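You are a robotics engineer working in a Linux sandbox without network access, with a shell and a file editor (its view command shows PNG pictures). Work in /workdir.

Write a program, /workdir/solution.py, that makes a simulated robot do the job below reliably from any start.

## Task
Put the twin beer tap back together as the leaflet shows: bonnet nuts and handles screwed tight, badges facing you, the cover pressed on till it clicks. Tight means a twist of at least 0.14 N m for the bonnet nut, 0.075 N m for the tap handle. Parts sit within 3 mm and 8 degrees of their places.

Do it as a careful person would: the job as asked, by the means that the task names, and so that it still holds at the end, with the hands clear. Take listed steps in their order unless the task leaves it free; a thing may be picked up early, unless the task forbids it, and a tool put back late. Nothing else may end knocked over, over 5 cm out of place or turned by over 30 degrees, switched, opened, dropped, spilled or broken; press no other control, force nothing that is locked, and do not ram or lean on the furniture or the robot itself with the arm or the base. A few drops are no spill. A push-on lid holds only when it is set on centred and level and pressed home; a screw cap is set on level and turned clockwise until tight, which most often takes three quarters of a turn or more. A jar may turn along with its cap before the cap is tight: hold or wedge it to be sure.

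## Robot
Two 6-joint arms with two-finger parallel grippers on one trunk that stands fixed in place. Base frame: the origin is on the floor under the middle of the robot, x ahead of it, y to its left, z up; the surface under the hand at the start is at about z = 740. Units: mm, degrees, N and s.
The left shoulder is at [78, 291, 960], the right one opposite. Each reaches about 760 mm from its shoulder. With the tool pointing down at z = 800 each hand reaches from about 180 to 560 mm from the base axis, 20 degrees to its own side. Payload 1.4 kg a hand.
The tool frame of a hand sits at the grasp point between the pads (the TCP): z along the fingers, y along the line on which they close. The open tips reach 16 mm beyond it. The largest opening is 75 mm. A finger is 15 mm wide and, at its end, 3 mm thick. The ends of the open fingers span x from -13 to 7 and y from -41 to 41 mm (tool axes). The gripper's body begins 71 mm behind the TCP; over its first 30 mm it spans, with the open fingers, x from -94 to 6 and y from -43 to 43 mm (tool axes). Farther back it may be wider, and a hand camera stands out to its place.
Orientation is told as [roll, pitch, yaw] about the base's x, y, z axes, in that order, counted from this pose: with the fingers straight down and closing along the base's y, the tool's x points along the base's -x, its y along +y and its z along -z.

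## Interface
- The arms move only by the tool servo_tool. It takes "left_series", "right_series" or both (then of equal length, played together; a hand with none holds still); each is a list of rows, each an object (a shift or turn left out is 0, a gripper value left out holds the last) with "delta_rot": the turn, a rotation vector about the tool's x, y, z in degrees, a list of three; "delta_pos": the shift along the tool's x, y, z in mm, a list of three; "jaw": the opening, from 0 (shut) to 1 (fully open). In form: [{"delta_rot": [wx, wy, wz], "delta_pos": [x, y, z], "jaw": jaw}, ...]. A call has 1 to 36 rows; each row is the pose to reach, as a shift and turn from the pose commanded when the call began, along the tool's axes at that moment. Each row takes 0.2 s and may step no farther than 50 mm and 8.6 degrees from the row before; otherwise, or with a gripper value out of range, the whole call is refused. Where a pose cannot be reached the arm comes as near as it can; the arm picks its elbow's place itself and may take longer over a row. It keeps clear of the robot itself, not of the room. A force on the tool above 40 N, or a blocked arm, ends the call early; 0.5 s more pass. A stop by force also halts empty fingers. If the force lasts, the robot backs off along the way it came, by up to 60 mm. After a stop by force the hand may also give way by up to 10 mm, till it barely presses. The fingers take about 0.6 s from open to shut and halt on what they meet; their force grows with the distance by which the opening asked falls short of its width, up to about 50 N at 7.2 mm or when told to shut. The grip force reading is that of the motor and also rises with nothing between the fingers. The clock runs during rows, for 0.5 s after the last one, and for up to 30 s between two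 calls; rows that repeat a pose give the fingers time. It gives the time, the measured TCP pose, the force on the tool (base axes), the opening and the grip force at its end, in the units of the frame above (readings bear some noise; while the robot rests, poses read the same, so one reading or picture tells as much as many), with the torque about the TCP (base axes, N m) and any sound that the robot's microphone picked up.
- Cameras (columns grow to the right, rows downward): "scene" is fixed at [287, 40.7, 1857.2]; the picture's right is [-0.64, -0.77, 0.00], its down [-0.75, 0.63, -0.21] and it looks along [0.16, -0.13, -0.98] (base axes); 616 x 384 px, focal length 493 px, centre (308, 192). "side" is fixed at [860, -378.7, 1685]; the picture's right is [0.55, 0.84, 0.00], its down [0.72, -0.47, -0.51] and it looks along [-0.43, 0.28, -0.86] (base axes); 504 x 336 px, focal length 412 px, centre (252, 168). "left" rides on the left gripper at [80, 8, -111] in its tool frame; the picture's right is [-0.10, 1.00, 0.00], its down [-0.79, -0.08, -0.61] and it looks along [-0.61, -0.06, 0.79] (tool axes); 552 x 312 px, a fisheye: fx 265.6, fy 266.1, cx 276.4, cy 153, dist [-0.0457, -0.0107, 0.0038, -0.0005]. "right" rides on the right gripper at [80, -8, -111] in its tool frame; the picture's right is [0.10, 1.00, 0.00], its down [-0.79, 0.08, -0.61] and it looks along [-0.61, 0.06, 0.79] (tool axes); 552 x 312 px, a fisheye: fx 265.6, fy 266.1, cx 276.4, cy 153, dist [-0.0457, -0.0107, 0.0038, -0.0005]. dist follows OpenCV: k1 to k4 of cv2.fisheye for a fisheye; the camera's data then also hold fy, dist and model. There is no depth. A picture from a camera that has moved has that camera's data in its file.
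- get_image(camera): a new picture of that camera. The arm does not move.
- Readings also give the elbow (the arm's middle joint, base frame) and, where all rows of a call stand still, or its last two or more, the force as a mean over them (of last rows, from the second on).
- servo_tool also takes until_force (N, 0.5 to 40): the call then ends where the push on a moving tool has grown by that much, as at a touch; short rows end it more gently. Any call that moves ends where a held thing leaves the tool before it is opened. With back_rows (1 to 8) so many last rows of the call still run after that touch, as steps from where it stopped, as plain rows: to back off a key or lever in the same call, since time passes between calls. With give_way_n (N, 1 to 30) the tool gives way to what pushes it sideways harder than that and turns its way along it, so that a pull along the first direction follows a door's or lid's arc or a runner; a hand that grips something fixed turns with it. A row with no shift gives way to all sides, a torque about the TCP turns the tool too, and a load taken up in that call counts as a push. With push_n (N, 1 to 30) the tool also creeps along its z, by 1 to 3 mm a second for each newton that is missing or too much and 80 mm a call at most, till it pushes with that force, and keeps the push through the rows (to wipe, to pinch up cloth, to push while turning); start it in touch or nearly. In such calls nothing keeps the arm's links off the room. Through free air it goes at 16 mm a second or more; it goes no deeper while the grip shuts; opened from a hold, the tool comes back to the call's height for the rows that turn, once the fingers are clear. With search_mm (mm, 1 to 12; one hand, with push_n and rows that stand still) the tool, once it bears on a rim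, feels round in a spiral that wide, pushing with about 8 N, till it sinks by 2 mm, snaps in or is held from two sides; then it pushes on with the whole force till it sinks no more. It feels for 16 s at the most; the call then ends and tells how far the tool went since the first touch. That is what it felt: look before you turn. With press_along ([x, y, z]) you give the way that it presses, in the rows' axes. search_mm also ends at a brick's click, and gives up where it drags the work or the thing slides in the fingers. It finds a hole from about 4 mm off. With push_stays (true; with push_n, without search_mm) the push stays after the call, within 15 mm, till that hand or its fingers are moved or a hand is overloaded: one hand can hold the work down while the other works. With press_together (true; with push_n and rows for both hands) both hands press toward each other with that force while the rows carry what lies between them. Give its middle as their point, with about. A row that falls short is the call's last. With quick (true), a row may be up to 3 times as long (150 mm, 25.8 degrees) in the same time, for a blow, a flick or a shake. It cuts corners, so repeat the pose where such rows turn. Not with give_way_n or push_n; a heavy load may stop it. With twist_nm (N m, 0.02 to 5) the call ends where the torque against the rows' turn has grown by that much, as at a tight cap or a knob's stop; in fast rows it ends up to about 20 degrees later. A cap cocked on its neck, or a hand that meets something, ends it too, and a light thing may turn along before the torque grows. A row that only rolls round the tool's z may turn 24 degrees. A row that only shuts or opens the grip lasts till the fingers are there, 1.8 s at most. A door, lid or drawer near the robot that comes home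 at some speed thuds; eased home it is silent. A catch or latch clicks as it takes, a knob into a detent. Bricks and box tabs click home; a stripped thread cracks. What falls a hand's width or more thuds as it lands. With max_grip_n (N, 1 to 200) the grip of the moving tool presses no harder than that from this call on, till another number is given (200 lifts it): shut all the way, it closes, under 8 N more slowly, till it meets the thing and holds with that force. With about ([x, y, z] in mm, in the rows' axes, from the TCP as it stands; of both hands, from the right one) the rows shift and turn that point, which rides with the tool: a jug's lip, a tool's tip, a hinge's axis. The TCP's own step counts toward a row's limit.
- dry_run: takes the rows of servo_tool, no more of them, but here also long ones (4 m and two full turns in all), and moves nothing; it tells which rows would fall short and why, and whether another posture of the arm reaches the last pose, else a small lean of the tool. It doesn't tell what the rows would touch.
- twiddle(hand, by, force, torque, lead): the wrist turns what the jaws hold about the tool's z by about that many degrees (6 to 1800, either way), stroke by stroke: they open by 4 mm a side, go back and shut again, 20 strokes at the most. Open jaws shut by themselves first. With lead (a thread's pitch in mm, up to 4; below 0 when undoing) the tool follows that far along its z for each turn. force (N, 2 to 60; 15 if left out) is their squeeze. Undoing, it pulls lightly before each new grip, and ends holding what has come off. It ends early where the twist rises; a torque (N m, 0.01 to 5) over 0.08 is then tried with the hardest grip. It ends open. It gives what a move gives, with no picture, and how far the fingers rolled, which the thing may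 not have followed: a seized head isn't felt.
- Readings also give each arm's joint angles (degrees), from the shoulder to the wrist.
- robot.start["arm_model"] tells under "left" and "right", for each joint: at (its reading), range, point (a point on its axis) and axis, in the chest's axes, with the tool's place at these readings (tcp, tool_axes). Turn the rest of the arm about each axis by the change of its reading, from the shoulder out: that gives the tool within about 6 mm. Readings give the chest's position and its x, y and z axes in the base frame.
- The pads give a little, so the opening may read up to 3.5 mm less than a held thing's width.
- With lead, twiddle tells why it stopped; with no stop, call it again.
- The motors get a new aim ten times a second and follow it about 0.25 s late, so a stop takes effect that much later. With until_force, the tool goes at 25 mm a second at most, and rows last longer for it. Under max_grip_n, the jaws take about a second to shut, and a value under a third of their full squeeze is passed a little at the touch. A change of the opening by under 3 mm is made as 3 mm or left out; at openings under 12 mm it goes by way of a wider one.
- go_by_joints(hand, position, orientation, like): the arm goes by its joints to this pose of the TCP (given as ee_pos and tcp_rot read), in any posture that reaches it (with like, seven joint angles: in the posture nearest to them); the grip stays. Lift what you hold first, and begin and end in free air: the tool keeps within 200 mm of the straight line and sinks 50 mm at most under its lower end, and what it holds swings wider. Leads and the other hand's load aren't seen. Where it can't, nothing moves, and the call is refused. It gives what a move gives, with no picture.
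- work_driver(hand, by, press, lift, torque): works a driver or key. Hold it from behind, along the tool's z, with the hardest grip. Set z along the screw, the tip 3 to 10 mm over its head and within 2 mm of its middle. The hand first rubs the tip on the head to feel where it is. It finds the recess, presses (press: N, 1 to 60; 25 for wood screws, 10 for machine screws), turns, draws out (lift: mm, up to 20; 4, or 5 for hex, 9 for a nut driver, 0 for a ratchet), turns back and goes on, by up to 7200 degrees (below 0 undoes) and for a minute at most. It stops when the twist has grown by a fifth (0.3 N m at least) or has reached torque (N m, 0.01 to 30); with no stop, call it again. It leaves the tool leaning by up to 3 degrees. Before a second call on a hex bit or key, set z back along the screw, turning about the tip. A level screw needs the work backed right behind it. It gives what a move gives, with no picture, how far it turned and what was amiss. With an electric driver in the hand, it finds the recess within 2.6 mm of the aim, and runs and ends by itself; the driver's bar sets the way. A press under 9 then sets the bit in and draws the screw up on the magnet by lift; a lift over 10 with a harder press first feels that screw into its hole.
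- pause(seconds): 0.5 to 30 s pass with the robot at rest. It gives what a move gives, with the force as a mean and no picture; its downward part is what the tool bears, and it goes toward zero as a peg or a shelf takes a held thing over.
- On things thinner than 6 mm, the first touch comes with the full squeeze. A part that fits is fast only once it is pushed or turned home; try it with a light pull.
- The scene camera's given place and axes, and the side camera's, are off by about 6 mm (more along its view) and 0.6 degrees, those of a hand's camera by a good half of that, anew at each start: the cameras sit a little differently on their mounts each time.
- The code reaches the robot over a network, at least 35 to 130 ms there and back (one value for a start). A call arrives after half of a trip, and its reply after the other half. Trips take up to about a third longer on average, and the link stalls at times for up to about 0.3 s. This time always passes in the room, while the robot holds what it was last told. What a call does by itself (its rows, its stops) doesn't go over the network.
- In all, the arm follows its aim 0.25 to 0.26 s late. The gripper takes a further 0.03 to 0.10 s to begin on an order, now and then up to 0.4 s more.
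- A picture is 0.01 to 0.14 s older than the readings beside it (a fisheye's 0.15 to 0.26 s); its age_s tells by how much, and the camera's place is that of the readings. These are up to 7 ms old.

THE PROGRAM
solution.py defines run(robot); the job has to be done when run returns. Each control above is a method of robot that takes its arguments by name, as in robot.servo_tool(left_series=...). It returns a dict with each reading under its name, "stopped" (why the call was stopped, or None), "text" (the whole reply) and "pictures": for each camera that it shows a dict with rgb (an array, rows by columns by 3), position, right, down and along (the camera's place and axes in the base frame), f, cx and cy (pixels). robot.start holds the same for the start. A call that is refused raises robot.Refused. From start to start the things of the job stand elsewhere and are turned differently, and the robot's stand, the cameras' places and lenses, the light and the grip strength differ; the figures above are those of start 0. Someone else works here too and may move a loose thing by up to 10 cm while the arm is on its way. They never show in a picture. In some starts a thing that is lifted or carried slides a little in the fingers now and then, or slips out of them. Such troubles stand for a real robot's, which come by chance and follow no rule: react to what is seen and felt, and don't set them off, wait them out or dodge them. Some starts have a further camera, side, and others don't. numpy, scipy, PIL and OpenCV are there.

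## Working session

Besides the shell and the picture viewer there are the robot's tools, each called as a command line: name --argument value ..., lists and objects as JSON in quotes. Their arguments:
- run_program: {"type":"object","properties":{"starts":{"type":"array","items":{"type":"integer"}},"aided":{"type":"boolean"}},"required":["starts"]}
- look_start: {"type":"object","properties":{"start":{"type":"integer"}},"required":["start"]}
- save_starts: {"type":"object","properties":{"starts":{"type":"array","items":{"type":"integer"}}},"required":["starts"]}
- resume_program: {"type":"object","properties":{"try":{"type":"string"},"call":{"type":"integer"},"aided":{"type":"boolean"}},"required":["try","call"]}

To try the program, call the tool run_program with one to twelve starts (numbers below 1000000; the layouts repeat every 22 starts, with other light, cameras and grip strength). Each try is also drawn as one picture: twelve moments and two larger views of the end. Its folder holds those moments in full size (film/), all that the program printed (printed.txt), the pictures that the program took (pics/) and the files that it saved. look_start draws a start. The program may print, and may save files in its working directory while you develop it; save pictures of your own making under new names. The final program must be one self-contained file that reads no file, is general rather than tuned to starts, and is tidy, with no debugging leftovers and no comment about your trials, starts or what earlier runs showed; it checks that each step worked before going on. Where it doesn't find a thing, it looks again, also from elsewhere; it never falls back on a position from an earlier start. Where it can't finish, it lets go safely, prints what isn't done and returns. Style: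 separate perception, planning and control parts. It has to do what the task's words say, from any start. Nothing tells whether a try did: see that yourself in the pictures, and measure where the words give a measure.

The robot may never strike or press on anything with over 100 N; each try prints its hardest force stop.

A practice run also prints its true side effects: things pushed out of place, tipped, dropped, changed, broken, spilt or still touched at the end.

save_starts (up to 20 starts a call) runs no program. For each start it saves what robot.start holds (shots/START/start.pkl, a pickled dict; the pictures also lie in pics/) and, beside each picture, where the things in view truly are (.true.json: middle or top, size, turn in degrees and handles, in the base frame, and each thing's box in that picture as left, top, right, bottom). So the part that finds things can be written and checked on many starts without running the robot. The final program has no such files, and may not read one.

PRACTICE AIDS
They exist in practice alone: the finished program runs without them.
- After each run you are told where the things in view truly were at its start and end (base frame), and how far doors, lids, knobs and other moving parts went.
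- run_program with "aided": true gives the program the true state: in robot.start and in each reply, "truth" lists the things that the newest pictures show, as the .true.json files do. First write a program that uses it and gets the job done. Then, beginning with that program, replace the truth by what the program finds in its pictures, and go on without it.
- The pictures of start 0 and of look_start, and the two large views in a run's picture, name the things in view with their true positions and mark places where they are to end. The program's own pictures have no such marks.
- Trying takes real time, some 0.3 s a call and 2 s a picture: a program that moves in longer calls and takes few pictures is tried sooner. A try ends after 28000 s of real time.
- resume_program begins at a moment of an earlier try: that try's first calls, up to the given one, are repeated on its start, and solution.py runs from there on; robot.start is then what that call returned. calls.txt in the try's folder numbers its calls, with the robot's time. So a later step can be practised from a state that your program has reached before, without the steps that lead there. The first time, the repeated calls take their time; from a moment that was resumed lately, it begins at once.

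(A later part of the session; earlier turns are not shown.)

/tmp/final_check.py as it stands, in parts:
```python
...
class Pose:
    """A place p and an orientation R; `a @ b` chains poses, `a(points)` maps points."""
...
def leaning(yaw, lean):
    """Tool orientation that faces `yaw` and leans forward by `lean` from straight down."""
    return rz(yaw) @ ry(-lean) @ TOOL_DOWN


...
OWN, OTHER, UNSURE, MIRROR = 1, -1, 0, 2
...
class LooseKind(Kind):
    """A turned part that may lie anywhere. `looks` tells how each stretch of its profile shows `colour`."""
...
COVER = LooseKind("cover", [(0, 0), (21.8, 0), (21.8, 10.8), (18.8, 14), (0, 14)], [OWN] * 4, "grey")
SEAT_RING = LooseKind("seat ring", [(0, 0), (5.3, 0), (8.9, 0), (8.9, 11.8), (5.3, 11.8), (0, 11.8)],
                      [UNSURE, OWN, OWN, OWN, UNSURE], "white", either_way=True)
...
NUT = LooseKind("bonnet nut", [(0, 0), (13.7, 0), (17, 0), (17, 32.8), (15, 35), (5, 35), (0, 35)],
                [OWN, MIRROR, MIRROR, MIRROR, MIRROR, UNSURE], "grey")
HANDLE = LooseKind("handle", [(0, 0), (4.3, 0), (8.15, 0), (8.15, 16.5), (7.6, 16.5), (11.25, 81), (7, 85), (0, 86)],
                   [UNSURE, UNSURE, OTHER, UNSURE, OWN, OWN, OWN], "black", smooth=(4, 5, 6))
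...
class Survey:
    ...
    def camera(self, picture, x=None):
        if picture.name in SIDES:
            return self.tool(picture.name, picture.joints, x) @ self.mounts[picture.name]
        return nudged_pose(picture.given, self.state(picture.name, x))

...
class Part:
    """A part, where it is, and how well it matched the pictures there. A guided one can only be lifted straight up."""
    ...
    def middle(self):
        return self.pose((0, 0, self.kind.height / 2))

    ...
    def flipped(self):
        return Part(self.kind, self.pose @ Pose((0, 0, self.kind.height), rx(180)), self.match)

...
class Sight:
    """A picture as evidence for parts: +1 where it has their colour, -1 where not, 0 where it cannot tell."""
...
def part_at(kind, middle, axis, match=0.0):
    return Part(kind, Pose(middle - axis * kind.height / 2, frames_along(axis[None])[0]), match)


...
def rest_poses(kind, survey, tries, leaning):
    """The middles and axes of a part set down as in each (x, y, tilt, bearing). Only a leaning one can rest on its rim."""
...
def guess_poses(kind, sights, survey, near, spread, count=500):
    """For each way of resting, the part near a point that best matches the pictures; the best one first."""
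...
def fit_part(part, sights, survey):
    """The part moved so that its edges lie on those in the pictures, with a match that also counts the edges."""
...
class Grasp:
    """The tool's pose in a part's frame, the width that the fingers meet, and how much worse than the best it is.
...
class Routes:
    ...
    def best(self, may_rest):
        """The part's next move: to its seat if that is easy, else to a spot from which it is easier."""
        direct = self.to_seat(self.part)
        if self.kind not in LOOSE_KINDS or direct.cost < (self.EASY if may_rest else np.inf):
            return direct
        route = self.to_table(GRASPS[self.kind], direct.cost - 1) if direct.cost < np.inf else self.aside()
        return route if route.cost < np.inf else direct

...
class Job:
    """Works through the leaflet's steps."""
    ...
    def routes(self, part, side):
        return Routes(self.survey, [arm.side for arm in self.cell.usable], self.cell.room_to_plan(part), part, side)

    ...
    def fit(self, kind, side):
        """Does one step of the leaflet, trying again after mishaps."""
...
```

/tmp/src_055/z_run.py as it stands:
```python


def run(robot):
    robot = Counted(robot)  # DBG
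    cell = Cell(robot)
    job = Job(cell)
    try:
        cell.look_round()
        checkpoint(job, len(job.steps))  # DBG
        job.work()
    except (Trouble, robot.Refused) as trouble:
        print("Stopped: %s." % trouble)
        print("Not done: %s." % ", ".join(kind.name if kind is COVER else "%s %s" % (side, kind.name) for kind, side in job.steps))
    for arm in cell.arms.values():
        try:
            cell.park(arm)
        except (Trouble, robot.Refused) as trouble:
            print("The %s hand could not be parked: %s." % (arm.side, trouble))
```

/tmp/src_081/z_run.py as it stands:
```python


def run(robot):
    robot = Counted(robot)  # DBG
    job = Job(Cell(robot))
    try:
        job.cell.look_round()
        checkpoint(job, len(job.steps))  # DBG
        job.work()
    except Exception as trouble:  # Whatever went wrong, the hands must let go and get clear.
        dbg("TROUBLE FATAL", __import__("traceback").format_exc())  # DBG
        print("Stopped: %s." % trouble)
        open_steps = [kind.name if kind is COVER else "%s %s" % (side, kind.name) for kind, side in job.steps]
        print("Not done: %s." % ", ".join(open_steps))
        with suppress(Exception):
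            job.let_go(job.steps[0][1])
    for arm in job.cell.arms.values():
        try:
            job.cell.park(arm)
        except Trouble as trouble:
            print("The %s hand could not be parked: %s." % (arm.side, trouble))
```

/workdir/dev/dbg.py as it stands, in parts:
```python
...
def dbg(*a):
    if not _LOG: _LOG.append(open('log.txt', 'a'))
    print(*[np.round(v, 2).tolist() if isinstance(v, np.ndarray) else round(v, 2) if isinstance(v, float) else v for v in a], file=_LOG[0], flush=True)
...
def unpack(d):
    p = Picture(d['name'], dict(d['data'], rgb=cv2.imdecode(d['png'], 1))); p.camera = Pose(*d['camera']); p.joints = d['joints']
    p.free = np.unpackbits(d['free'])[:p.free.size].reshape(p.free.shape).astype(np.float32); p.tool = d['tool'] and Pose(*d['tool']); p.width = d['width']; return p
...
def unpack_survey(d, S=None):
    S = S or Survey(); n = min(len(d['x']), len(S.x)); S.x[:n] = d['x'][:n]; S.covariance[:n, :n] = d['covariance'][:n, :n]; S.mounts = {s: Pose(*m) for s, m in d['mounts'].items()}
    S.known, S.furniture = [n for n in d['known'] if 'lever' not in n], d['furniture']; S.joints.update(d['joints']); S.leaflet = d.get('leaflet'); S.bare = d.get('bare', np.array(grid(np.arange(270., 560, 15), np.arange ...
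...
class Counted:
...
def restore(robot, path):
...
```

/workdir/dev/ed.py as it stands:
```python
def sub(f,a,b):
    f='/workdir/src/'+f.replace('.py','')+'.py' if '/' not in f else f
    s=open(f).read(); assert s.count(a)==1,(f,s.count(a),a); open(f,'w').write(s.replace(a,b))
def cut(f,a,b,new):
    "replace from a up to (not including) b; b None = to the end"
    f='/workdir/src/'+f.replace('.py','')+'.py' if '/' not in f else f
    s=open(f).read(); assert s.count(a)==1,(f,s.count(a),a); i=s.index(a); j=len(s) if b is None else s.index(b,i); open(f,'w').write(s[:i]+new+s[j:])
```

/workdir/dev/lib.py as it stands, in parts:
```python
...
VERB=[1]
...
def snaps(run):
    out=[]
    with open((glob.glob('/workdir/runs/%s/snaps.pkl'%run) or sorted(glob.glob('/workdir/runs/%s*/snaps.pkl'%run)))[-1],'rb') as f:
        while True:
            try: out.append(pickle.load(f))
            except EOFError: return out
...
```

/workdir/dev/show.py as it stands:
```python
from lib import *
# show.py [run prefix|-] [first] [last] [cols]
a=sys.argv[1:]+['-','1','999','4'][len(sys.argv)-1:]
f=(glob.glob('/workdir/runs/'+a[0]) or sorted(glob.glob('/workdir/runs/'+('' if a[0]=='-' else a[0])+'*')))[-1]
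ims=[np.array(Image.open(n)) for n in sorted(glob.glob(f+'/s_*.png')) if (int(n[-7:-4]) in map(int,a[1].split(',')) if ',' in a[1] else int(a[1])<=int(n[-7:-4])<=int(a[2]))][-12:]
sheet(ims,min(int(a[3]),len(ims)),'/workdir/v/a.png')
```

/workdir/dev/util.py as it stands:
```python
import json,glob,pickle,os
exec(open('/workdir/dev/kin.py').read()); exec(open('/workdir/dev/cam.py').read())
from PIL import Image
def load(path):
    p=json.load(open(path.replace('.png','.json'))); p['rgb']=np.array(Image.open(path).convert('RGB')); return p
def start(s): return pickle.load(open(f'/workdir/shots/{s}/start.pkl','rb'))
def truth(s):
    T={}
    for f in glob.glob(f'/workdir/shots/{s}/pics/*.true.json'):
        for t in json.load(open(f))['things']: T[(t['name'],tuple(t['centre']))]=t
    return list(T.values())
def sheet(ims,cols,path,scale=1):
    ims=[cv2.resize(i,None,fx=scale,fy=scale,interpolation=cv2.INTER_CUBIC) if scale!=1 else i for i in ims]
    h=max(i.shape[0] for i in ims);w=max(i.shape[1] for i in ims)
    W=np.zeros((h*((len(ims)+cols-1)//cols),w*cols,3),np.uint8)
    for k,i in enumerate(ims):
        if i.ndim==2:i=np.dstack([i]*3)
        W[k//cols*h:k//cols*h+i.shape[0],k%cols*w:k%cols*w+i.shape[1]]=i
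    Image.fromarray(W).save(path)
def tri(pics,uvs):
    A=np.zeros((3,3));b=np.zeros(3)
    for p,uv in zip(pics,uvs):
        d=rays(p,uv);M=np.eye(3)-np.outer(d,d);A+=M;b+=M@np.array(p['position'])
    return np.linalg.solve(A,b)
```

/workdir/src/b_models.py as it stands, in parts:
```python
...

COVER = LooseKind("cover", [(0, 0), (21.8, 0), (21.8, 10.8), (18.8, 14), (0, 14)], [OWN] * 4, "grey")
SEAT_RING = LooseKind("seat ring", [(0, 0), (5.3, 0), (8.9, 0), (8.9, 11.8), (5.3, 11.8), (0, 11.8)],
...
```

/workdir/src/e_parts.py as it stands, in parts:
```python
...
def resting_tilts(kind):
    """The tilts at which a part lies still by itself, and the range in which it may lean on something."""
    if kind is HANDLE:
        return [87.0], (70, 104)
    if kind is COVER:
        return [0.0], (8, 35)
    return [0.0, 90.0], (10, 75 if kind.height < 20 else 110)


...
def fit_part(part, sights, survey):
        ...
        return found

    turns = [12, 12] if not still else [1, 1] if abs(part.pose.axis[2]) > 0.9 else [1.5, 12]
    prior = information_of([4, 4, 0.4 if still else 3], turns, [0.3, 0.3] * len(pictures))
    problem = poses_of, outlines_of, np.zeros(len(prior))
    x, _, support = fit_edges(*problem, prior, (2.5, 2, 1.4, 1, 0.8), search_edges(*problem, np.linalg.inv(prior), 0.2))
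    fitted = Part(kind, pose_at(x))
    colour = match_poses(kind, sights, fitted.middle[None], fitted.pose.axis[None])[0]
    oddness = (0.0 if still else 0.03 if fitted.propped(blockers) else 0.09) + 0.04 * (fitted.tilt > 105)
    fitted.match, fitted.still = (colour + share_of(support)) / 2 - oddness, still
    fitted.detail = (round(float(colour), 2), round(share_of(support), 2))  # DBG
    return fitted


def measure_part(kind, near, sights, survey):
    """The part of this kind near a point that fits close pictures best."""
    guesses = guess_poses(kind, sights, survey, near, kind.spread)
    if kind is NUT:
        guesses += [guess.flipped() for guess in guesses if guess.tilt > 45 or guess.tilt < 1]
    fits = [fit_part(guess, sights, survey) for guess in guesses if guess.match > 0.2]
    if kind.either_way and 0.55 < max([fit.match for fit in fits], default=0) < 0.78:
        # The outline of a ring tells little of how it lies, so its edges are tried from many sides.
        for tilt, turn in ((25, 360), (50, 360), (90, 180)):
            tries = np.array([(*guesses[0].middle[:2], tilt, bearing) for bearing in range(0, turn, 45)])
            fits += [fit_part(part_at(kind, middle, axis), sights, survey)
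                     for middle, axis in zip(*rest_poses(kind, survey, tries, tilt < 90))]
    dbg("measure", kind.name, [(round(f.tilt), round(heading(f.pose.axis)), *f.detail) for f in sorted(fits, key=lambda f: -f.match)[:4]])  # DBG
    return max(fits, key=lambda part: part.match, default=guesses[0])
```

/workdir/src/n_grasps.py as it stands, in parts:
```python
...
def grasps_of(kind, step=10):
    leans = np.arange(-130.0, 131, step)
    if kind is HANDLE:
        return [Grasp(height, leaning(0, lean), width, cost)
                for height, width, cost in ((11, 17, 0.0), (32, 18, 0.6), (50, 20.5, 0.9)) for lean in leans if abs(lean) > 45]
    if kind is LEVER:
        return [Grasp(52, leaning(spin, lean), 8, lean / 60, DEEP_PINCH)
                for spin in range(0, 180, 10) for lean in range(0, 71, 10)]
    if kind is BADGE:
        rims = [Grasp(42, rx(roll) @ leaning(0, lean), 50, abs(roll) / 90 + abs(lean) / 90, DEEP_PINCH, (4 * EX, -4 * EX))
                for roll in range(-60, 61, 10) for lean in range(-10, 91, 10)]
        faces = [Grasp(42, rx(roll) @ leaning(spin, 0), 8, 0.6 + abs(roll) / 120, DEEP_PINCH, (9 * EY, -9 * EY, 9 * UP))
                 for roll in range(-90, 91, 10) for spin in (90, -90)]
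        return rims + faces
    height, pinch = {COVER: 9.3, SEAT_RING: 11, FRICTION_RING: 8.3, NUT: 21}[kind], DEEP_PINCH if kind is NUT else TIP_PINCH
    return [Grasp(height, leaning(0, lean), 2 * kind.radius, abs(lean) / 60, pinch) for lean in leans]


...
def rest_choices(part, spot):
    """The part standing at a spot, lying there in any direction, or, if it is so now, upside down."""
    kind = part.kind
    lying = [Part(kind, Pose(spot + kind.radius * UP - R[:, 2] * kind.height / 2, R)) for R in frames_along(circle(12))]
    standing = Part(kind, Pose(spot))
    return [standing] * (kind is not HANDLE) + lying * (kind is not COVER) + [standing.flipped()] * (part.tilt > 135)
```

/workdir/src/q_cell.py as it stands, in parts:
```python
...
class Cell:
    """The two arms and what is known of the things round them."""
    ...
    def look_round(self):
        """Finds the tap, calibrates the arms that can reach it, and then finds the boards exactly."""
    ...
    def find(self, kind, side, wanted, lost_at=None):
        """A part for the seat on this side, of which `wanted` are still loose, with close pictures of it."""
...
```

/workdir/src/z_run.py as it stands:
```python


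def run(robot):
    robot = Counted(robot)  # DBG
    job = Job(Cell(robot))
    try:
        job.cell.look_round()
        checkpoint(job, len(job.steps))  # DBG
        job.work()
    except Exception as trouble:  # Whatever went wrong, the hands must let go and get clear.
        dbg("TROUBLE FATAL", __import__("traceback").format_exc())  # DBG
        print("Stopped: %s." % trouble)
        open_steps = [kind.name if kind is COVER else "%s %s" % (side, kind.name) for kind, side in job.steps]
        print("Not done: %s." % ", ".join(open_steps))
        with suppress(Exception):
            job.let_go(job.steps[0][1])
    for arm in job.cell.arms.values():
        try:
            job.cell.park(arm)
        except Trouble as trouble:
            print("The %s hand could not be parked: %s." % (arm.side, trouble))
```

View /workdir/v/a.png

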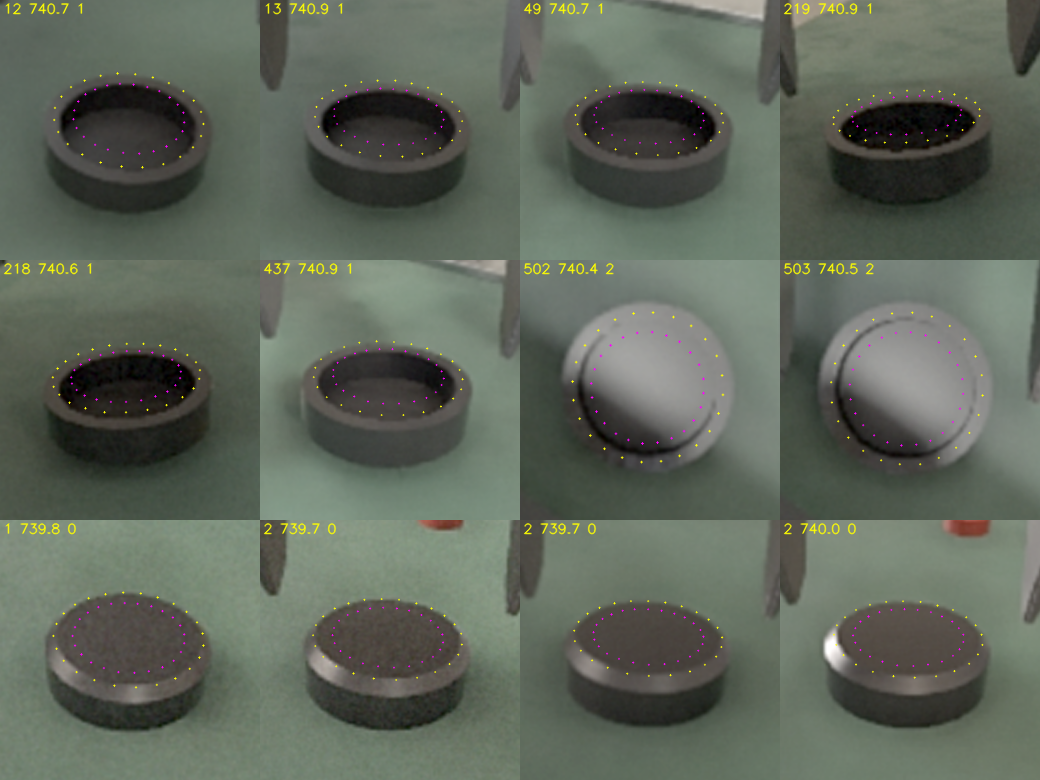

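```bash
cd /workdir; cp -r src /tmp/src_v2; cat > /tmp/e.py <<'EOF'
from ed import *
sub('b_models','''LooseKind("cover", [(0, 0), (21.8, 0), (21.8, 10.8), (18.8, 14), (0, 14)], [OWN] * 4, "grey")''','''LooseKind("cover", [(0, 0), (17.4, 0), (21.8, 0), (21.8, 10.8), (18.8, 14), (0, 14)], [OWN] * 5, "grey")''')
EOF
dev/py /tmp/e.py; cd dev; cat > t39.py <<'EOF'
from lib import *
VERB[0]=0
from multiprocessing import Pool
def job(a):
    run,nos=a
    try:
        S=unpack_survey(pickle.load(open('/workdir/runs/%s/cp_13.pkl'%run,'rb'))['survey'])
        D={}
        with open('/workdir/runs/%s/snaps.pkl'%run,'rb') as h:
            while len(D)<max(nos): d=pickle.load(h);D[d['no']]=d
        if any(D[n]['held'] or D[n]['kind']!='cover' for n in nos): return None
        ps=[unpack(D[n]['pic']) for n in nos];P=ps[0].camera@Pose(*D[nos[0]]['seen'])
    except Exception as e: return None
    sights=[Sight(p,S,[]) for p in ps]
    g=guess_poses(COVER,sights,S,P((0,0,7)),7)
    up=[x for x in g if x.tilt<1][0]
    tries=np.array([(*up.middle[:2],90,b) for b in range(0,360,45)])
    ly=[fit_part(part_at(COVER,m,ax),sights,S).match for m,ax in zip(*rest_poses(COVER,S,tries,False))]
    return run,nos,fit_part(up,sights,S).match,fit_part(up.flipped(),sights,S).match,max(ly)
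runs=[f.split('/')[-2] for f in sorted(glob.glob('/workdir/runs/*/cp_13.pkl'))][-130:]
fl=[r[1] for r in pickle.load(open('/tmp/cov.pkl','rb')) if r[2]]
jobs=[(r,(1,2)) for r in runs]+[('104_start152',(n,n+1)) for n in fl if n+1 in fl]
with Pool(4) as pool: R=[r for r in pool.map(job,jobs) if r]
U=[r for r in R if r[1]==(1,2)];F=[r for r in R if r[1]!=(1,2)]
print(len(U),np.percentile([r[3]-r[2] for r in U],[0,50,90,98,100]),np.percentile([r[4]-r[2] for r in U],[0,50,90,98,100]))
for r in sorted(U,key=lambda r:r[2]-r[3])[:8]:print(r[0],np.array(r[2:]))
for r in F:print(r[1],np.array(r[2:]))
EOF
time ./py t39.py
```

```text
122 [-0.21 -0.13 -0.09 -0.03 -0.03] [-0.6  -0.26 -0.12  0.01  0.12]
076_start84 [0.08 0.05 0.2 ]
068_start37 [0.04 0.01 0.09]
086_start99 [ 0.02 -0.01 -0.  ]
099_start126 [ 0.03 -0.    0.  ]
099_start134 [0.04 0.01 0.07]
077_start69 [0.08 0.04 0.04]
081_start98 [0.07 0.03 0.04]
100_start135 [0.13 0.08 0.09]
(4, 5) [0.45 0.45 0.29]
(7, 8) [0.52 0.4  0.53]
(12, 13) [0.7  0.74 0.51]
(48, 49) [0.7  0.74 0.52]
(80, 81) [0.71 0.75 0.49]
(114, 115) [0.67 0.62 0.37]
(146, 147) [0.66 0.62 0.3 ]
(181, 182) [0.68 0.66 0.3 ]
(218, 219) [0.68 0.68 0.26]
(251, 252) [0.69 0.66 0.31]
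(285, 286) [0.67 0.64 0.3 ]
(320, 321) [0.75 0.75 0.65]
(325, 326) [0.71 0.75 0.47]
(357, 358) [0.69 0.73 0.5 ]
(404, 405) [0.69 0.73 0.48]
(436, 437) [0.7  0.75 0.53]
(468, 469) [0.68 0.72 0.4 ]
(502, 503) [0.59 0.79 0.65]
(509, 510) [0.7  0.75 0.44]
(542, 543) [0.71 0.75 0.51]
(574, 575) [0.65 0.68 0.3 ]
(607, 608) [0.56 0.57 0.15]
real	0m50.646s
user	1m36.494s
sys	0m1.381s
```

```bash
cd /workdir; cat > /tmp/e.py <<'EOF'
from ed import *
sub('e_parts','''    if kind is COVER:
        return [0.0], (8, 35)
    return [0.0, 90.0], (10, 75 if kind.height < 20 else 110)''','''    return [0.0, 90.0], (8, 35) if kind is COVER else (10, 75 if kind.height < 20 else 110)''')
sub('e_parts','''0.04 * (fitted.tilt > 105)''','''0.04 * (fitted.tilt > 105 and kind is not COVER)''')
sub('e_parts','''    if kind is NUT:
        guesses +=''','''    if kind in (NUT, COVER):
        guesses +=''')
sub('n_grasps','''    height, pinch = {COVER: 9.3, SEAT_RING: 11,''','''    if kind is COVER:
        return [Grasp(9.3 if abs(lean) < 105 else 4.7, leaning(0, lean), 2 * kind.radius, abs(lean) / 60) for lean in leans]
    height, pinch = {SEAT_RING: 11,''')
sub('n_grasps','''    standing = Part(kind, Pose(spot))
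    return [standing] * (kind is not HANDLE) + lying * (kind is not COVER) + [standing.flipped()] * (part.tilt > 135)''','''    standing, upside_down = Part(kind, Pose(spot)), part.tilt > 135
    return [standing] * (kind is not HANDLE) + lying * (kind is not COVER or upside_down) + [standing.flipped()] * upside_down''')
EOF
dev/py /tmp/e.py; sed -n 225,245p runs/104_start152/log.txt | cut -c1-150; sed -n 556,576p runs/104_start152/log.txt | cut -c1-150; sed -n 58,70p runs/104_start152/calls.txt | cut -c1-80; cat dev/build.sh; cat dev/x.py | head -40; sed -n 19,45p src/p_arm.py
```

```text
improve right doubt 5.4 ['part'] [[108.0, 195.0]]
slide? 0.03 0.67 0.56 [-2.04, -0.05, 3.93, 0.1, -16.07, 0.08]
improve right doubt 1.6 ['tap', 'left board', 'right board'] [[31.0, 61.0], [43.0, 67.0], [0.0, 0.0]]
T 11 cover H fit 0.67 off [-1.8, -0.4, 6.4] tilt 1 F [-2, -6, 0]
  send r 4 to [269.9, 63.0, 761.3] err [-1.3, 2.8, 7.1] [1.0, 0.4, 0.4] F [-1.2, -2.2, 6.3] T [0.01, -0.05, 0.06] w 42.2 49.4  stops so far: 1, the ha
  send r 2 to [270.1, 62.8, 758.7] err [-1.1, 2.6, 4.4] [0.9, 0.1, 0.6] F [0.9, 1.6, 3.6] T [0.07, 0.03, 0.03] w 57.3 0.0 {'max_grip_n': 200} stops so
  send r 5 to [268.9, 61.6, 793.2] err [-1.6, 1.1, 0.1] [0.8, -0.1, 0.7] F [0.9, 0.3, -1.8] T [0.03, -0.03, 0.03] w 57.3 0.0  stops so far: 1, the har
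  send r 13 to [253.7, -291.8, 1004.6] err [3.2, -2.2, -3.7] [0.9, -0.4, 0.6] F [1.5, 0.0, 1.4] T [-0.05, -0.04, 0.01] w 57.3 0.1  stops so far: 1, th
  send l 16 to [267.0, 93.6, 829.1] err [0.8, 0.4, 0.8] [0.0, -0.0, 0.1] F [1.1, 0.5, 1.8] T [0.07, 0.01, 0.03] w 75.0 0.1  stops so far: 1, the harde
  send l 15 to [251.2, 65.0, 834.3] err [-0.3, -0.5, 1.2] [-0.0, -0.1, -0.5] F [0.9, 0.7, 2.2] T [0.05, 0.03, -0.04] w 75.0 0.0  stops so far: 1, the 
improve left doubt 2.2 ['tap', 'left board', 'right board'] [[226.0, 350.0], [11.0, 14.0], [0.0, 0.0]]
improve left doubt 1.5 ['tap', 'left board', 'right board'] [[11.0, 17.0], [54.0, 71.0], [9.0, 11.0]]
measure cover [(1, 128, 0.73, 0.76), (1, 128, 0.74, 0.76)]
inspect cover [269.4, 60.0, 747.33] 1.44 0.74
Route cove fit 1.15 ('right', 29, 30) [-271.0, 118.0, 7.0] 1
improve left doubt 4.5 ['part'] [[133.0, 182.0]]
improve left doubt 2.9 ['part'] [[157.0, 202.0]]
  send l 9 to [248.6, 289.3, 1008.0] err [0.6, 0.1, -0.6] [0.0, -0.1, 0.0] F [0.4, -0.2, -2.6] T [0.05, -0.01, 0.04] w 75.0 0.0  stops so far: 1, the 
  send r 15 to [267.2, 57.3, 810.1] err [-1.2, 2.0, 4.3] [0.7, -0.2, 0.1] F [-0.2, -0.7, 1.9] T [-0.05, 0.0, -0.02] w 57.3 0.1  stops so far: 1, the h
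  send r 2 to [267.3, 55.1, 805.4] err [-1.8, 2.0, 3.9] [1.2, -0.2, 0.3] F [-1.8, -1.3, 0.4] T [0.01, 0.03, 0.0] w 57.3 0.2  stops so far: 1, the hard
improve right doubt 3.3 ['tap', 'left board', 'right board', 'part'] [[17.0, 40.0], [65.0, 94.0], [0.0, 0.0], [139.0, 195.0]]
TROUBLE cover left the cover does not go into its place
  send r 2 to [535.8, -60.7, 873.9] err [-0.2, 3.0, -2.6] [1.1, -0.0, 0.8] F [-2.3, -0.8, -2.4] T [0.04, -0.05, 0.01] w 42.6 50.2  stops so far: 1, th
  send r 11 to [359.9, -87.9, 808.9] err [-0.0, 2.2, 0.5] [0.8, 0.0, 0.6] F [-0.8, 0.3, 1.2] T [-0.04, 0.0, 0.02] w 42.6 50.4  stops so far: 1, the ha
  send r 9 to [359.7, -88.7, 762.5] err [-0.3, 3.4, -0.4] [1.0, 0.1, 0.8] F [-0.7, -1.1, 2.1] T [-0.02, 0.05, 0.04] w 42.6 49.9  stops so far: 1, the 
  send r 2 to [360.1, -87.9, 762.8] err [0.1, 4.2, -0.1] [1.1, 0.1, 0.6] F [-1.0, -2.9, 2.2] T [0.02, 0.0, 0.02] w 57.7 0.0 {'max_grip_n': 200} stops 
  send r 3 to [360.3, -87.3, 782.1] err [0.6, 3.6, -1.7] [1.0, 0.0, 0.6] F [1.4, 0.4, -2.6] T [0.01, -0.07, 0.02] w 57.7 0.1  stops so far: 1, the har
  send r 3 to [360.6, -86.7, 805.0] err [0.3, 2.8, -1.6] [0.7, 0.1, 0.6] F [0.4, -0.2, -1.6] T [0.0, -0.02, 0.03] w 57.7 0.1  stops so far: 1, the har
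  send r 7 to [297.3, -102.9, 894.7] err [0.6, 0.4, -2.7] [1.1, 0.1, 0.7] F [1.5, 0.5, -0.6] T [0.0, -0.04, 0.04] w 57.7 0.0  stops so far: 1, the har
  send r 9 to [333.1, -147.1, 895.8] err [1.0, 0.8, -1.5] [0.8, -0.0, 0.2] F [-3.3, -1.1, -0.4] T [-0.01, -0.05, 0.0] w 57.7 0.1  stops so far: 1, the
  send r 10 to [252.7, -290.8, 1004.6] err [2.0, -0.6, -3.9] [1.1, -0.1, 1.0] F [-0.1, 0.7, -1.6] T [0.01, -0.01, 0.02] w 57.7 0.1  stops so far: 1, t
improve right doubt 1.7 ['tap', 'left board', 'right board'] [[89.0, 126.0], [25.0, 31.0], [69.0, 92.0]]
improve right doubt 1.3 ['tap', 'left board', 'right board'] [[207.0, 348.0], [12.0, 20.0], [15.0, 28.0]]
improve scene doubt 0.1 ['tap', 'left board', 'right board'] [[158.0, 259.0], [53.0, 71.0], [40.0, 59.0]]
stock [('ball', 565, 246, 788, 1.0), ('badg', 569, 171, 783, 1.0), ('ball', 485, -369, 788, 1.0), ('badg', 513, -299, 783, 1.0), ('bonn', 303, -35, 75
  send r 9 to [340.2, -92.5, 843.4] err [-1.2, 2.1, -0.4] [1.1, 0.3, 0.7] F [-2.8, -2.7, -0.3] T [0.05, 0.04, 0.05] w 57.7 0.1  stops so far: 1, the h
  send r 9 to [345.0, -119.2, 836.5] err [0.1, 2.3, -2.1] [0.6, 0.4, 0.3] F [1.3, 2.0, -0.5] T [0.01, 0.03, -0.07] w 57.7 0.1  stops so far: 1, the ha
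improve right doubt 1.8 ['tap', 'left board', 'right board'] [[62.0, 82.0], [21.0, 25.0], [58.0, 84.0]]
improve right doubt 1.9 ['tap', 'left board', 'right board'] [[235.0, 380.0], [15.0, 23.0], [4.0, 5.0]]
measure cover [(2, -135, 0.81, 0.79), (2, -134, 0.82, 0.79)]
inspect cover [364.01, -87.47, 747.33] 1.64 0.8
measure bonnet nut [(1, -170, 0.95, 0.69), (1, -173, 0.95, 0.69), (179, 16, 0.92, 0.56), (88, -95, 0.74, 0.4)]
58 86.5 s servo_tool
59 87.5 s servo_tool
60 88.8 s servo_tool
61 90.4 s servo_tool
62 90.4 s get_image
63 93.9 s servo_tool
64 95.1 s servo_tool
65 96.5 s servo_tool
66 99.4 s servo_tool
67 99.5 s get_image
68 102.4 s servo_tool
69 102.5 s get_image
70 106.3 s servo_tool
#!/bin/bash
# usage: build.sh experiment.py  -> solution.py
cd /workdir; cat src/[a-y]_*.py dev/dbg.py ${1:-src/z_run.py} > solution.py; python -m py_compile solution.py && wc -l solution.py

def PARK(s): return inverse(Pose((240,290*sign_of(s),1010),leaning(0,0)),s)
class Lab:
  def __init__(L,robot):
    L.robot=robot;L.S=S=Survey();L.A=A={s:Arm(robot,s,S) for s in SIDES};L.T={}
    if os.path.exists('/workdir/dev/state.pkl') and robot.start['time']>0:
        x,cov,M,known,furn,L.T=pickle.load(open('/workdir/dev/state.pkl','rb'))
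        S.x,S.covariance,S.known,S.furniture=x,cov,known,furn;S.mounts={s:Pose(*m) for s,m in M.items()};return
    L.T=robot.start['truth']
    for s in SIDES: A[s].travel(PARK(s),L.room(s))
    sc=L.fixed('scene')
    S.find_tap([sc]);S.align([sc]);S.improve(sc);S.find_others([sc]+[A[s].picture() for s in SIDES]);allp=[sc]
    tap=S.pose('tap')
    for s in SIDES:
        a=A[s];sh=shoulder(s);tg=tap((-40,0,60));yaw=heading(tg-sh)
        if norm((tg-sh)[:2])>750: continue
        shots=[(a.picture(),a.width)];a.grip(24);shots.append((a.picture(),a.width));a.grip(75)
        gm=S.mounts[s];S.mounts[s],sup=find_mount(shots,gm);dbg('mount',S.mounts[s].p-gm.p,sup)
        pics=[];bd=tap((-90,270*sign_of(s),0))
        for tg,dy,lean,dist in((bd,0,10,330),(tg,0,20,330),(tg,30,30,300),(tg,-30,35,280),(tg,0,45,260),(tg,0,10,260),(bd,0,35,250)):
            q=S.joints_for(s,view_pose(S.mounts[s],tg,heading(tg-sh)+dy,lean,dist))
            if joint_room(q)>3 and L.room(s).gap(a.balls(q))>30:
                a.travel(q,L.room(s));pics.append(a.picture())
        S.align(pics[:4])
        for p in pics:S.improve(p)
        allp+=pics
        a.travel(PARK(s),L.room(s))
    for p in allp:S.place(p)
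    S.find_others(allp[::2])
    for p in allp:S.improve(p,S.known)
    dbg('before truth',S.x[42:])
    for t in L.T:
        if t['name']=='parts board':
            n=min(('left board','right board'),key=lambda n:norm(S.pose(n).p[:2]-t['centre'][:2]))
            H=np.eye(51)[S.SLOTS[n]];z=np.r_[t['centre'][:2],t['yaw']+90];K=S.covariance@H.T@np.linalg.inv(H@S.covariance@H.T+np.eye(3)*.09)
            S.x=S.x+K@(z-H@S.x);S.covariance=S.covariance-K@H@S.covariance
    dbg('x',S.x[:15],S.x[15:30],S.x[42:])
    L.save()
  def fixed(L,c):
    p=Picture(c,L.robot.get_image(camera=c)['pictures'][c]);L.S.place(p)
class Arm:
    """Moves one arm to true poses, by way of the survey's estimate of its errors."""

    STIFFNESS = np.array([320.0, 320.0, 320.0, 18.0, 17.0, 17.0])
    OUT_OF_REACH = "out of reach"
    STRETCHED = 45.0  # With its elbow at less than this angle the arm is slow to come to rest, which its readings hide.

    def __init__(self, robot, side, survey):
        self.robot, self.side, self.survey, self.clicks, self.restless = robot, side, survey, 0, False
        self.read(robot.start)
        self.aim = self.reading
        self.load, self.lag = np.zeros((0, 4)), np.zeros(6)
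        self.mount = survey.mounts[side] = self.reading.inv @ Picture(side, robot.get_image(camera=side)["pictures"][side]).given

    def read(self, reply):
        roll, pitch, yaw = reply[self.side + "_tcp_rot"]
        self.reply = reply
        self.reading = Pose(reply[self.side + "_ee_pos"], rz(yaw) @ ry(pitch) @ rx(roll) @ TOOL_DOWN)
        self.joints = inverse(self.reading, self.side)
        self.width = float(reply[self.side + "_grip_width"])
        self.force = np.array(reply[self.side + "_ft_force"], float)  # DBG
        self.torque = np.array(reply[self.side + "_ft_torque"], float)
        self.clicks += sum("snap" in line or "click" in line for line in reply["text"].splitlines() if "heard" in line)
        self.survey.moved(self.side, self.joints)

    @property
    def pose(self):
```

```bash
cd /workdir; n=$(sed -n 1,565p runs/104_start152/log.txt | grep -c "^  send"); grep servo_tool runs/104_start152/calls.txt | sed -n "$((n-1)),$((n+1))p"; c=$(grep servo_tool runs/104_start152/calls.txt | sed -n "${n}p" | cut -d' ' -f1); sed -n "$((c-3)),$((c+4))p" runs/104_start152/calls.txt; cat > dev/x_res.py <<'EOT'


def run(robot):
    robot = Counted(robot)
    J = restore(robot, '104_start152/cp_13.pkl')
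    for a in J.cell.arms.values():
        a.aim = a.reading
    J.cell.parts = [p for p in J.cell.parts if p.kind is not COVER]
    J.lost_at = np.array([362., -87, 747])
    for _ in range(1):
        dbg("STEP", J.steps[0][0].name, J.steps[0][1])
        J.fit(*J.steps[0])
        del J.steps[0]
EOT
dev/build.sh dev/x_res.py; sed -n 42,54p src/q_cell.py
```

```text
231 423.8 s servo_tool
233 426.6 s servo_tool
235 430.6 s servo_tool
230 421.3 s get_image
231 423.8 s servo_tool
232 423.9 s get_image
233 426.6 s servo_tool
234 426.7 s get_image
235 430.6 s servo_tool
236 430.7 s get_image
237 433.3 s servo_tool
3123 solution.py
    def picture(self, camera):
        """A new picture in which the robot's own parts are marked as hiding what lies behind them."""
        if camera in SIDES:
            picture = self.arms[camera].picture()
        else:
            picture = Picture(camera, self.robot.get_image(camera=camera)["pictures"][camera])
            self.survey.place(picture)
        picture.cover_solids(Solids(stand(0)))
        for side in SIDES:
            if side != camera:
                picture.cover_balls(self.arms[side].body())
        return picture
```

resume_program --try "104_start152" --call 233 --aided true

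```text
start 152: the program ran to its end; ended at 535 s after 73 calls; force stops 1, the hardest at 40 N; side effects: none; picture: runs/105_start152/film.png
truly, at the start (base frame, mm): seat ring middle [479.0, 88.0, 746.0], turned 164.0 degrees; ball lever middle [557.0, 244.0, 788.0], turned -87.0 degrees; friction ring middle [419.0, 54.0, 744.0], turned 58.0 degrees; beer badge middle [561.0, 169.0, 783.0], turned -87.0 degrees; seat ring middle [444.0, -159.0, 746.0], turned -66.0 degrees; ball lever middle [475.0, -373.0, 788.0], turned -112.0 degrees; friction ring middle [352.0, -414.0, 754.0], turned 173.0 degrees; water badge middle [503.0, -303.0, 783.0], turned -112.0 degrees; bonnet nut middle [294.0, -37.0, 757.0], turned -41.0 degrees; tap handle middle [528.0, 377.0, 757.0], turned 18.0 degrees; bonnet nut middle [478.0, -263.0, 767.0], turned -101.0 degrees; tap handle middle [326.0, -502.0, 751.0], turned -159.0 degrees; manifold cover middle [424.0, -45.0, 747.0], turned -63.0 degrees; parts board middle [517.0, 241.0, 759.0], turned -87.0 degrees; parts board middle [438.0, -358.0, 759.0], turned -112.0 degrees
truly, at the end (base frame, mm): ball lever middle [557.0, 244.0, 788.0], turned -87.0 degrees; friction ring middle [419.0, 54.0, 744.0], turned 58.0 degrees; beer badge middle [561.0, 169.0, 783.0], turned -87.0 degrees; seat ring middle [444.0, -159.0, 746.0], turned -66.0 degrees; ball lever middle [475.0, -373.0, 788.0], turned -112.0 degrees; friction ring middle [352.0, -414.0, 754.0], turned 173.0 degrees; water badge middle [503.0, -303.0, 783.0], turned -112.0 degrees; bonnet nut middle [294.0, -37.0, 757.0], turned -41.0 degrees; tap handle middle [528.0, 377.0, 757.0], turned 18.0 degrees; bonnet nut middle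 [478.0, -263.0, 767.0], turned -101.0 degrees; tap handle middle [326.0, -502.0, 751.0], turned -159.0 degrees; manifold cover middle [532.0, -60.0, 843.0], turned 180.0 degrees; leaflet middle [738.0, -144.0, 873.0], turned -77.0 degrees; parts board middle [517.0, 241.0, 759.0], turned -87.0 degrees; parts board middle [438.0, -358.0, 759.0], turned -112.0 degrees
```

```bash
cd /workdir; grep -v "^  send\|^improve\|^slide\|^stock" runs/105_start152/log.txt | cut -c1-190 | head -60; rm -f v/a.png; cd dev; ./py show.py 105_start152 1 12 6
```

```text
STEP cover left
measure cover [(179, 29, 0.83, 0.84), (2, -144, 0.81, 0.78), (2, -145, 0.82, 0.78), (87, -151, 0.79, 0.44)]
inspect cover [363.84, -87.89, 747.01] 179.16 0.84
measure handle [(87, -170, 0.55, 0.23), (84, -81, 0.58, 0.23)]
measure bonnet nut [(0, -116, 0.95, 0.69), (1, -63, 0.94, 0.69), (179, 31, 0.89, 0.56), (88, -96, 0.68, 0.4)]
measure bonnet nut []
Route cove rest 5.64 ('left', 50, 40) [-177.0, -30.0, 7.0] 179
T 1 cover - fit 0.74 off [-8.3, -202.3, -7.8] tilt 180 F [-1, 2, 3] true -21.8 t180 e-t [10, 2, 0]
T 2 cover - fit 0.78 off [-8.2, -202.2, -7.7] tilt 180 F [-1, 1, 2] true -21.8 t180 e-t [10, 2, 0]
gripped 42.6 43.6
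T 3 cover H fit 0.77 off [-8.7, -202.1, 34.5] tilt 180 F [1, -2, -3] true 20.2 t180 e-t [9, 2, 0]
T 4 cover H fit 0.75 off [-1.0, -2.6, 34.7] tilt 91 F [-2, 2, 2] true 6.2 t91 e-t [9, 2, -1]
T 5 cover H fit 0.74 off [-1.1, 1.7, 5.8] tilt 90 F [-3, 3, 1] true -22.8 t90 e-t [9, 2, 0]
measure cover [(90, 60, 0.59, 0.72), (91, -117, 0.56, 0.56), (54, 95, 0.43, 0.38), (180, -47, 0.37, 0.25)]
inspect cover [373.96, 122.85, 761.68] 90.22 0.65
Route cove fit 2.16 ('left', 30, 60) [-167.0, 180.0, 22.0] 90
T 6 cover - fit 0.81 off [-171.1, 174.7, -74.3] tilt 90 F [-2, 0, 0] true -104.0 t90 e-t [8, 2, 0]
T 7 cover - fit 0.79 off [-171.2, 174.7, -74.3] tilt 90 F [-3, 0, 2] true -104.0 t90 e-t [8, 2, 0]
gripped 42.8 43.6
T 8 cover H fit 0.79 off [-171.2, 174.8, -31.0] tilt 91 F [1, 0, -2] true -61.0 t90 e-t [8, 2, 0]
T 9 cover H fit 0.79 off [0.3, 0.8, 21.8] tilt 0 F [-1, 0, 1] true 22.0 t1 e-t [10, 3, -1]
TRY edge cover 0 0
T 10 cover H fit 0.79 off [2.9, -0.7, 12.4] tilt 4 F [-1, 1, 1] true 11.0 t4 e-t [10, 3, -1]
T 11 cover H fit 0.79 off [1.9, -2.2, 12.9] tilt 5 F [1, 0, 1] true 11.0 t4 e-t [10, 3, -1]
T 12 cover H fit 0.69 off [0.2, -0.6, 1.0] tilt 1 F [-3, 2, 1] true 1.0 t1 e-t [10, 3, -1]
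T 13 cover - fit 0.68 off [0.4, -1.3, 0.9] tilt 0 F [2, -1, -2] true 1.0 t0 e-t [10, 2, 0]
from above 0.86 right 0 25.0
T 14 cover - fit 0.75 off [-0.3, -0.5, 0.8] tilt 1 F [2, 0, 2] true 1.0 t0 e-t [9, 2, 0]
T 15 cover - fit 0.76 off [-0.3, -0.5, 0.8] tilt 1 F [0, 0, 1] true 1.0 t0 e-t [9, 2, 0]
```

View /workdir/v/a.png

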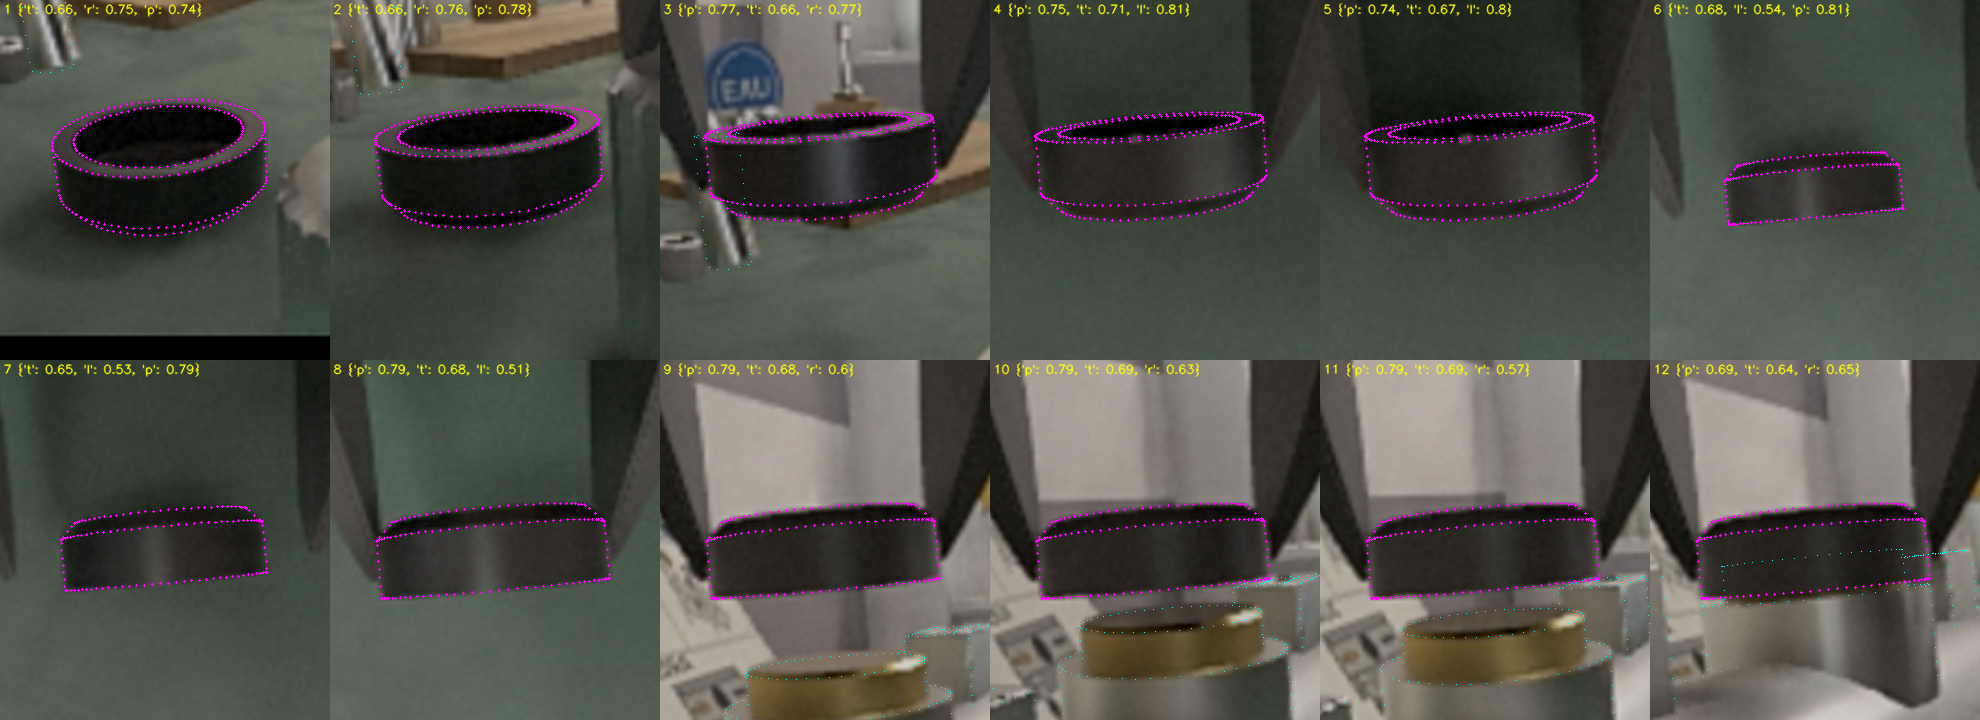

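```bash
cd /workdir; cat > dev/x_res.py <<'EOT'


def run(robot):
    robot = Counted(robot)
    J = Job(Cell(robot))
    J.cell.look_round()
    part, pictures = J.cell.find(COVER, "left", 1)
    route = J.routes(part, "left").best(True)
    dbg("Route", route.purpose, route.cost)
EOT
dev/build.sh dev/x_res.py
```

```text
3119 solution.py
```

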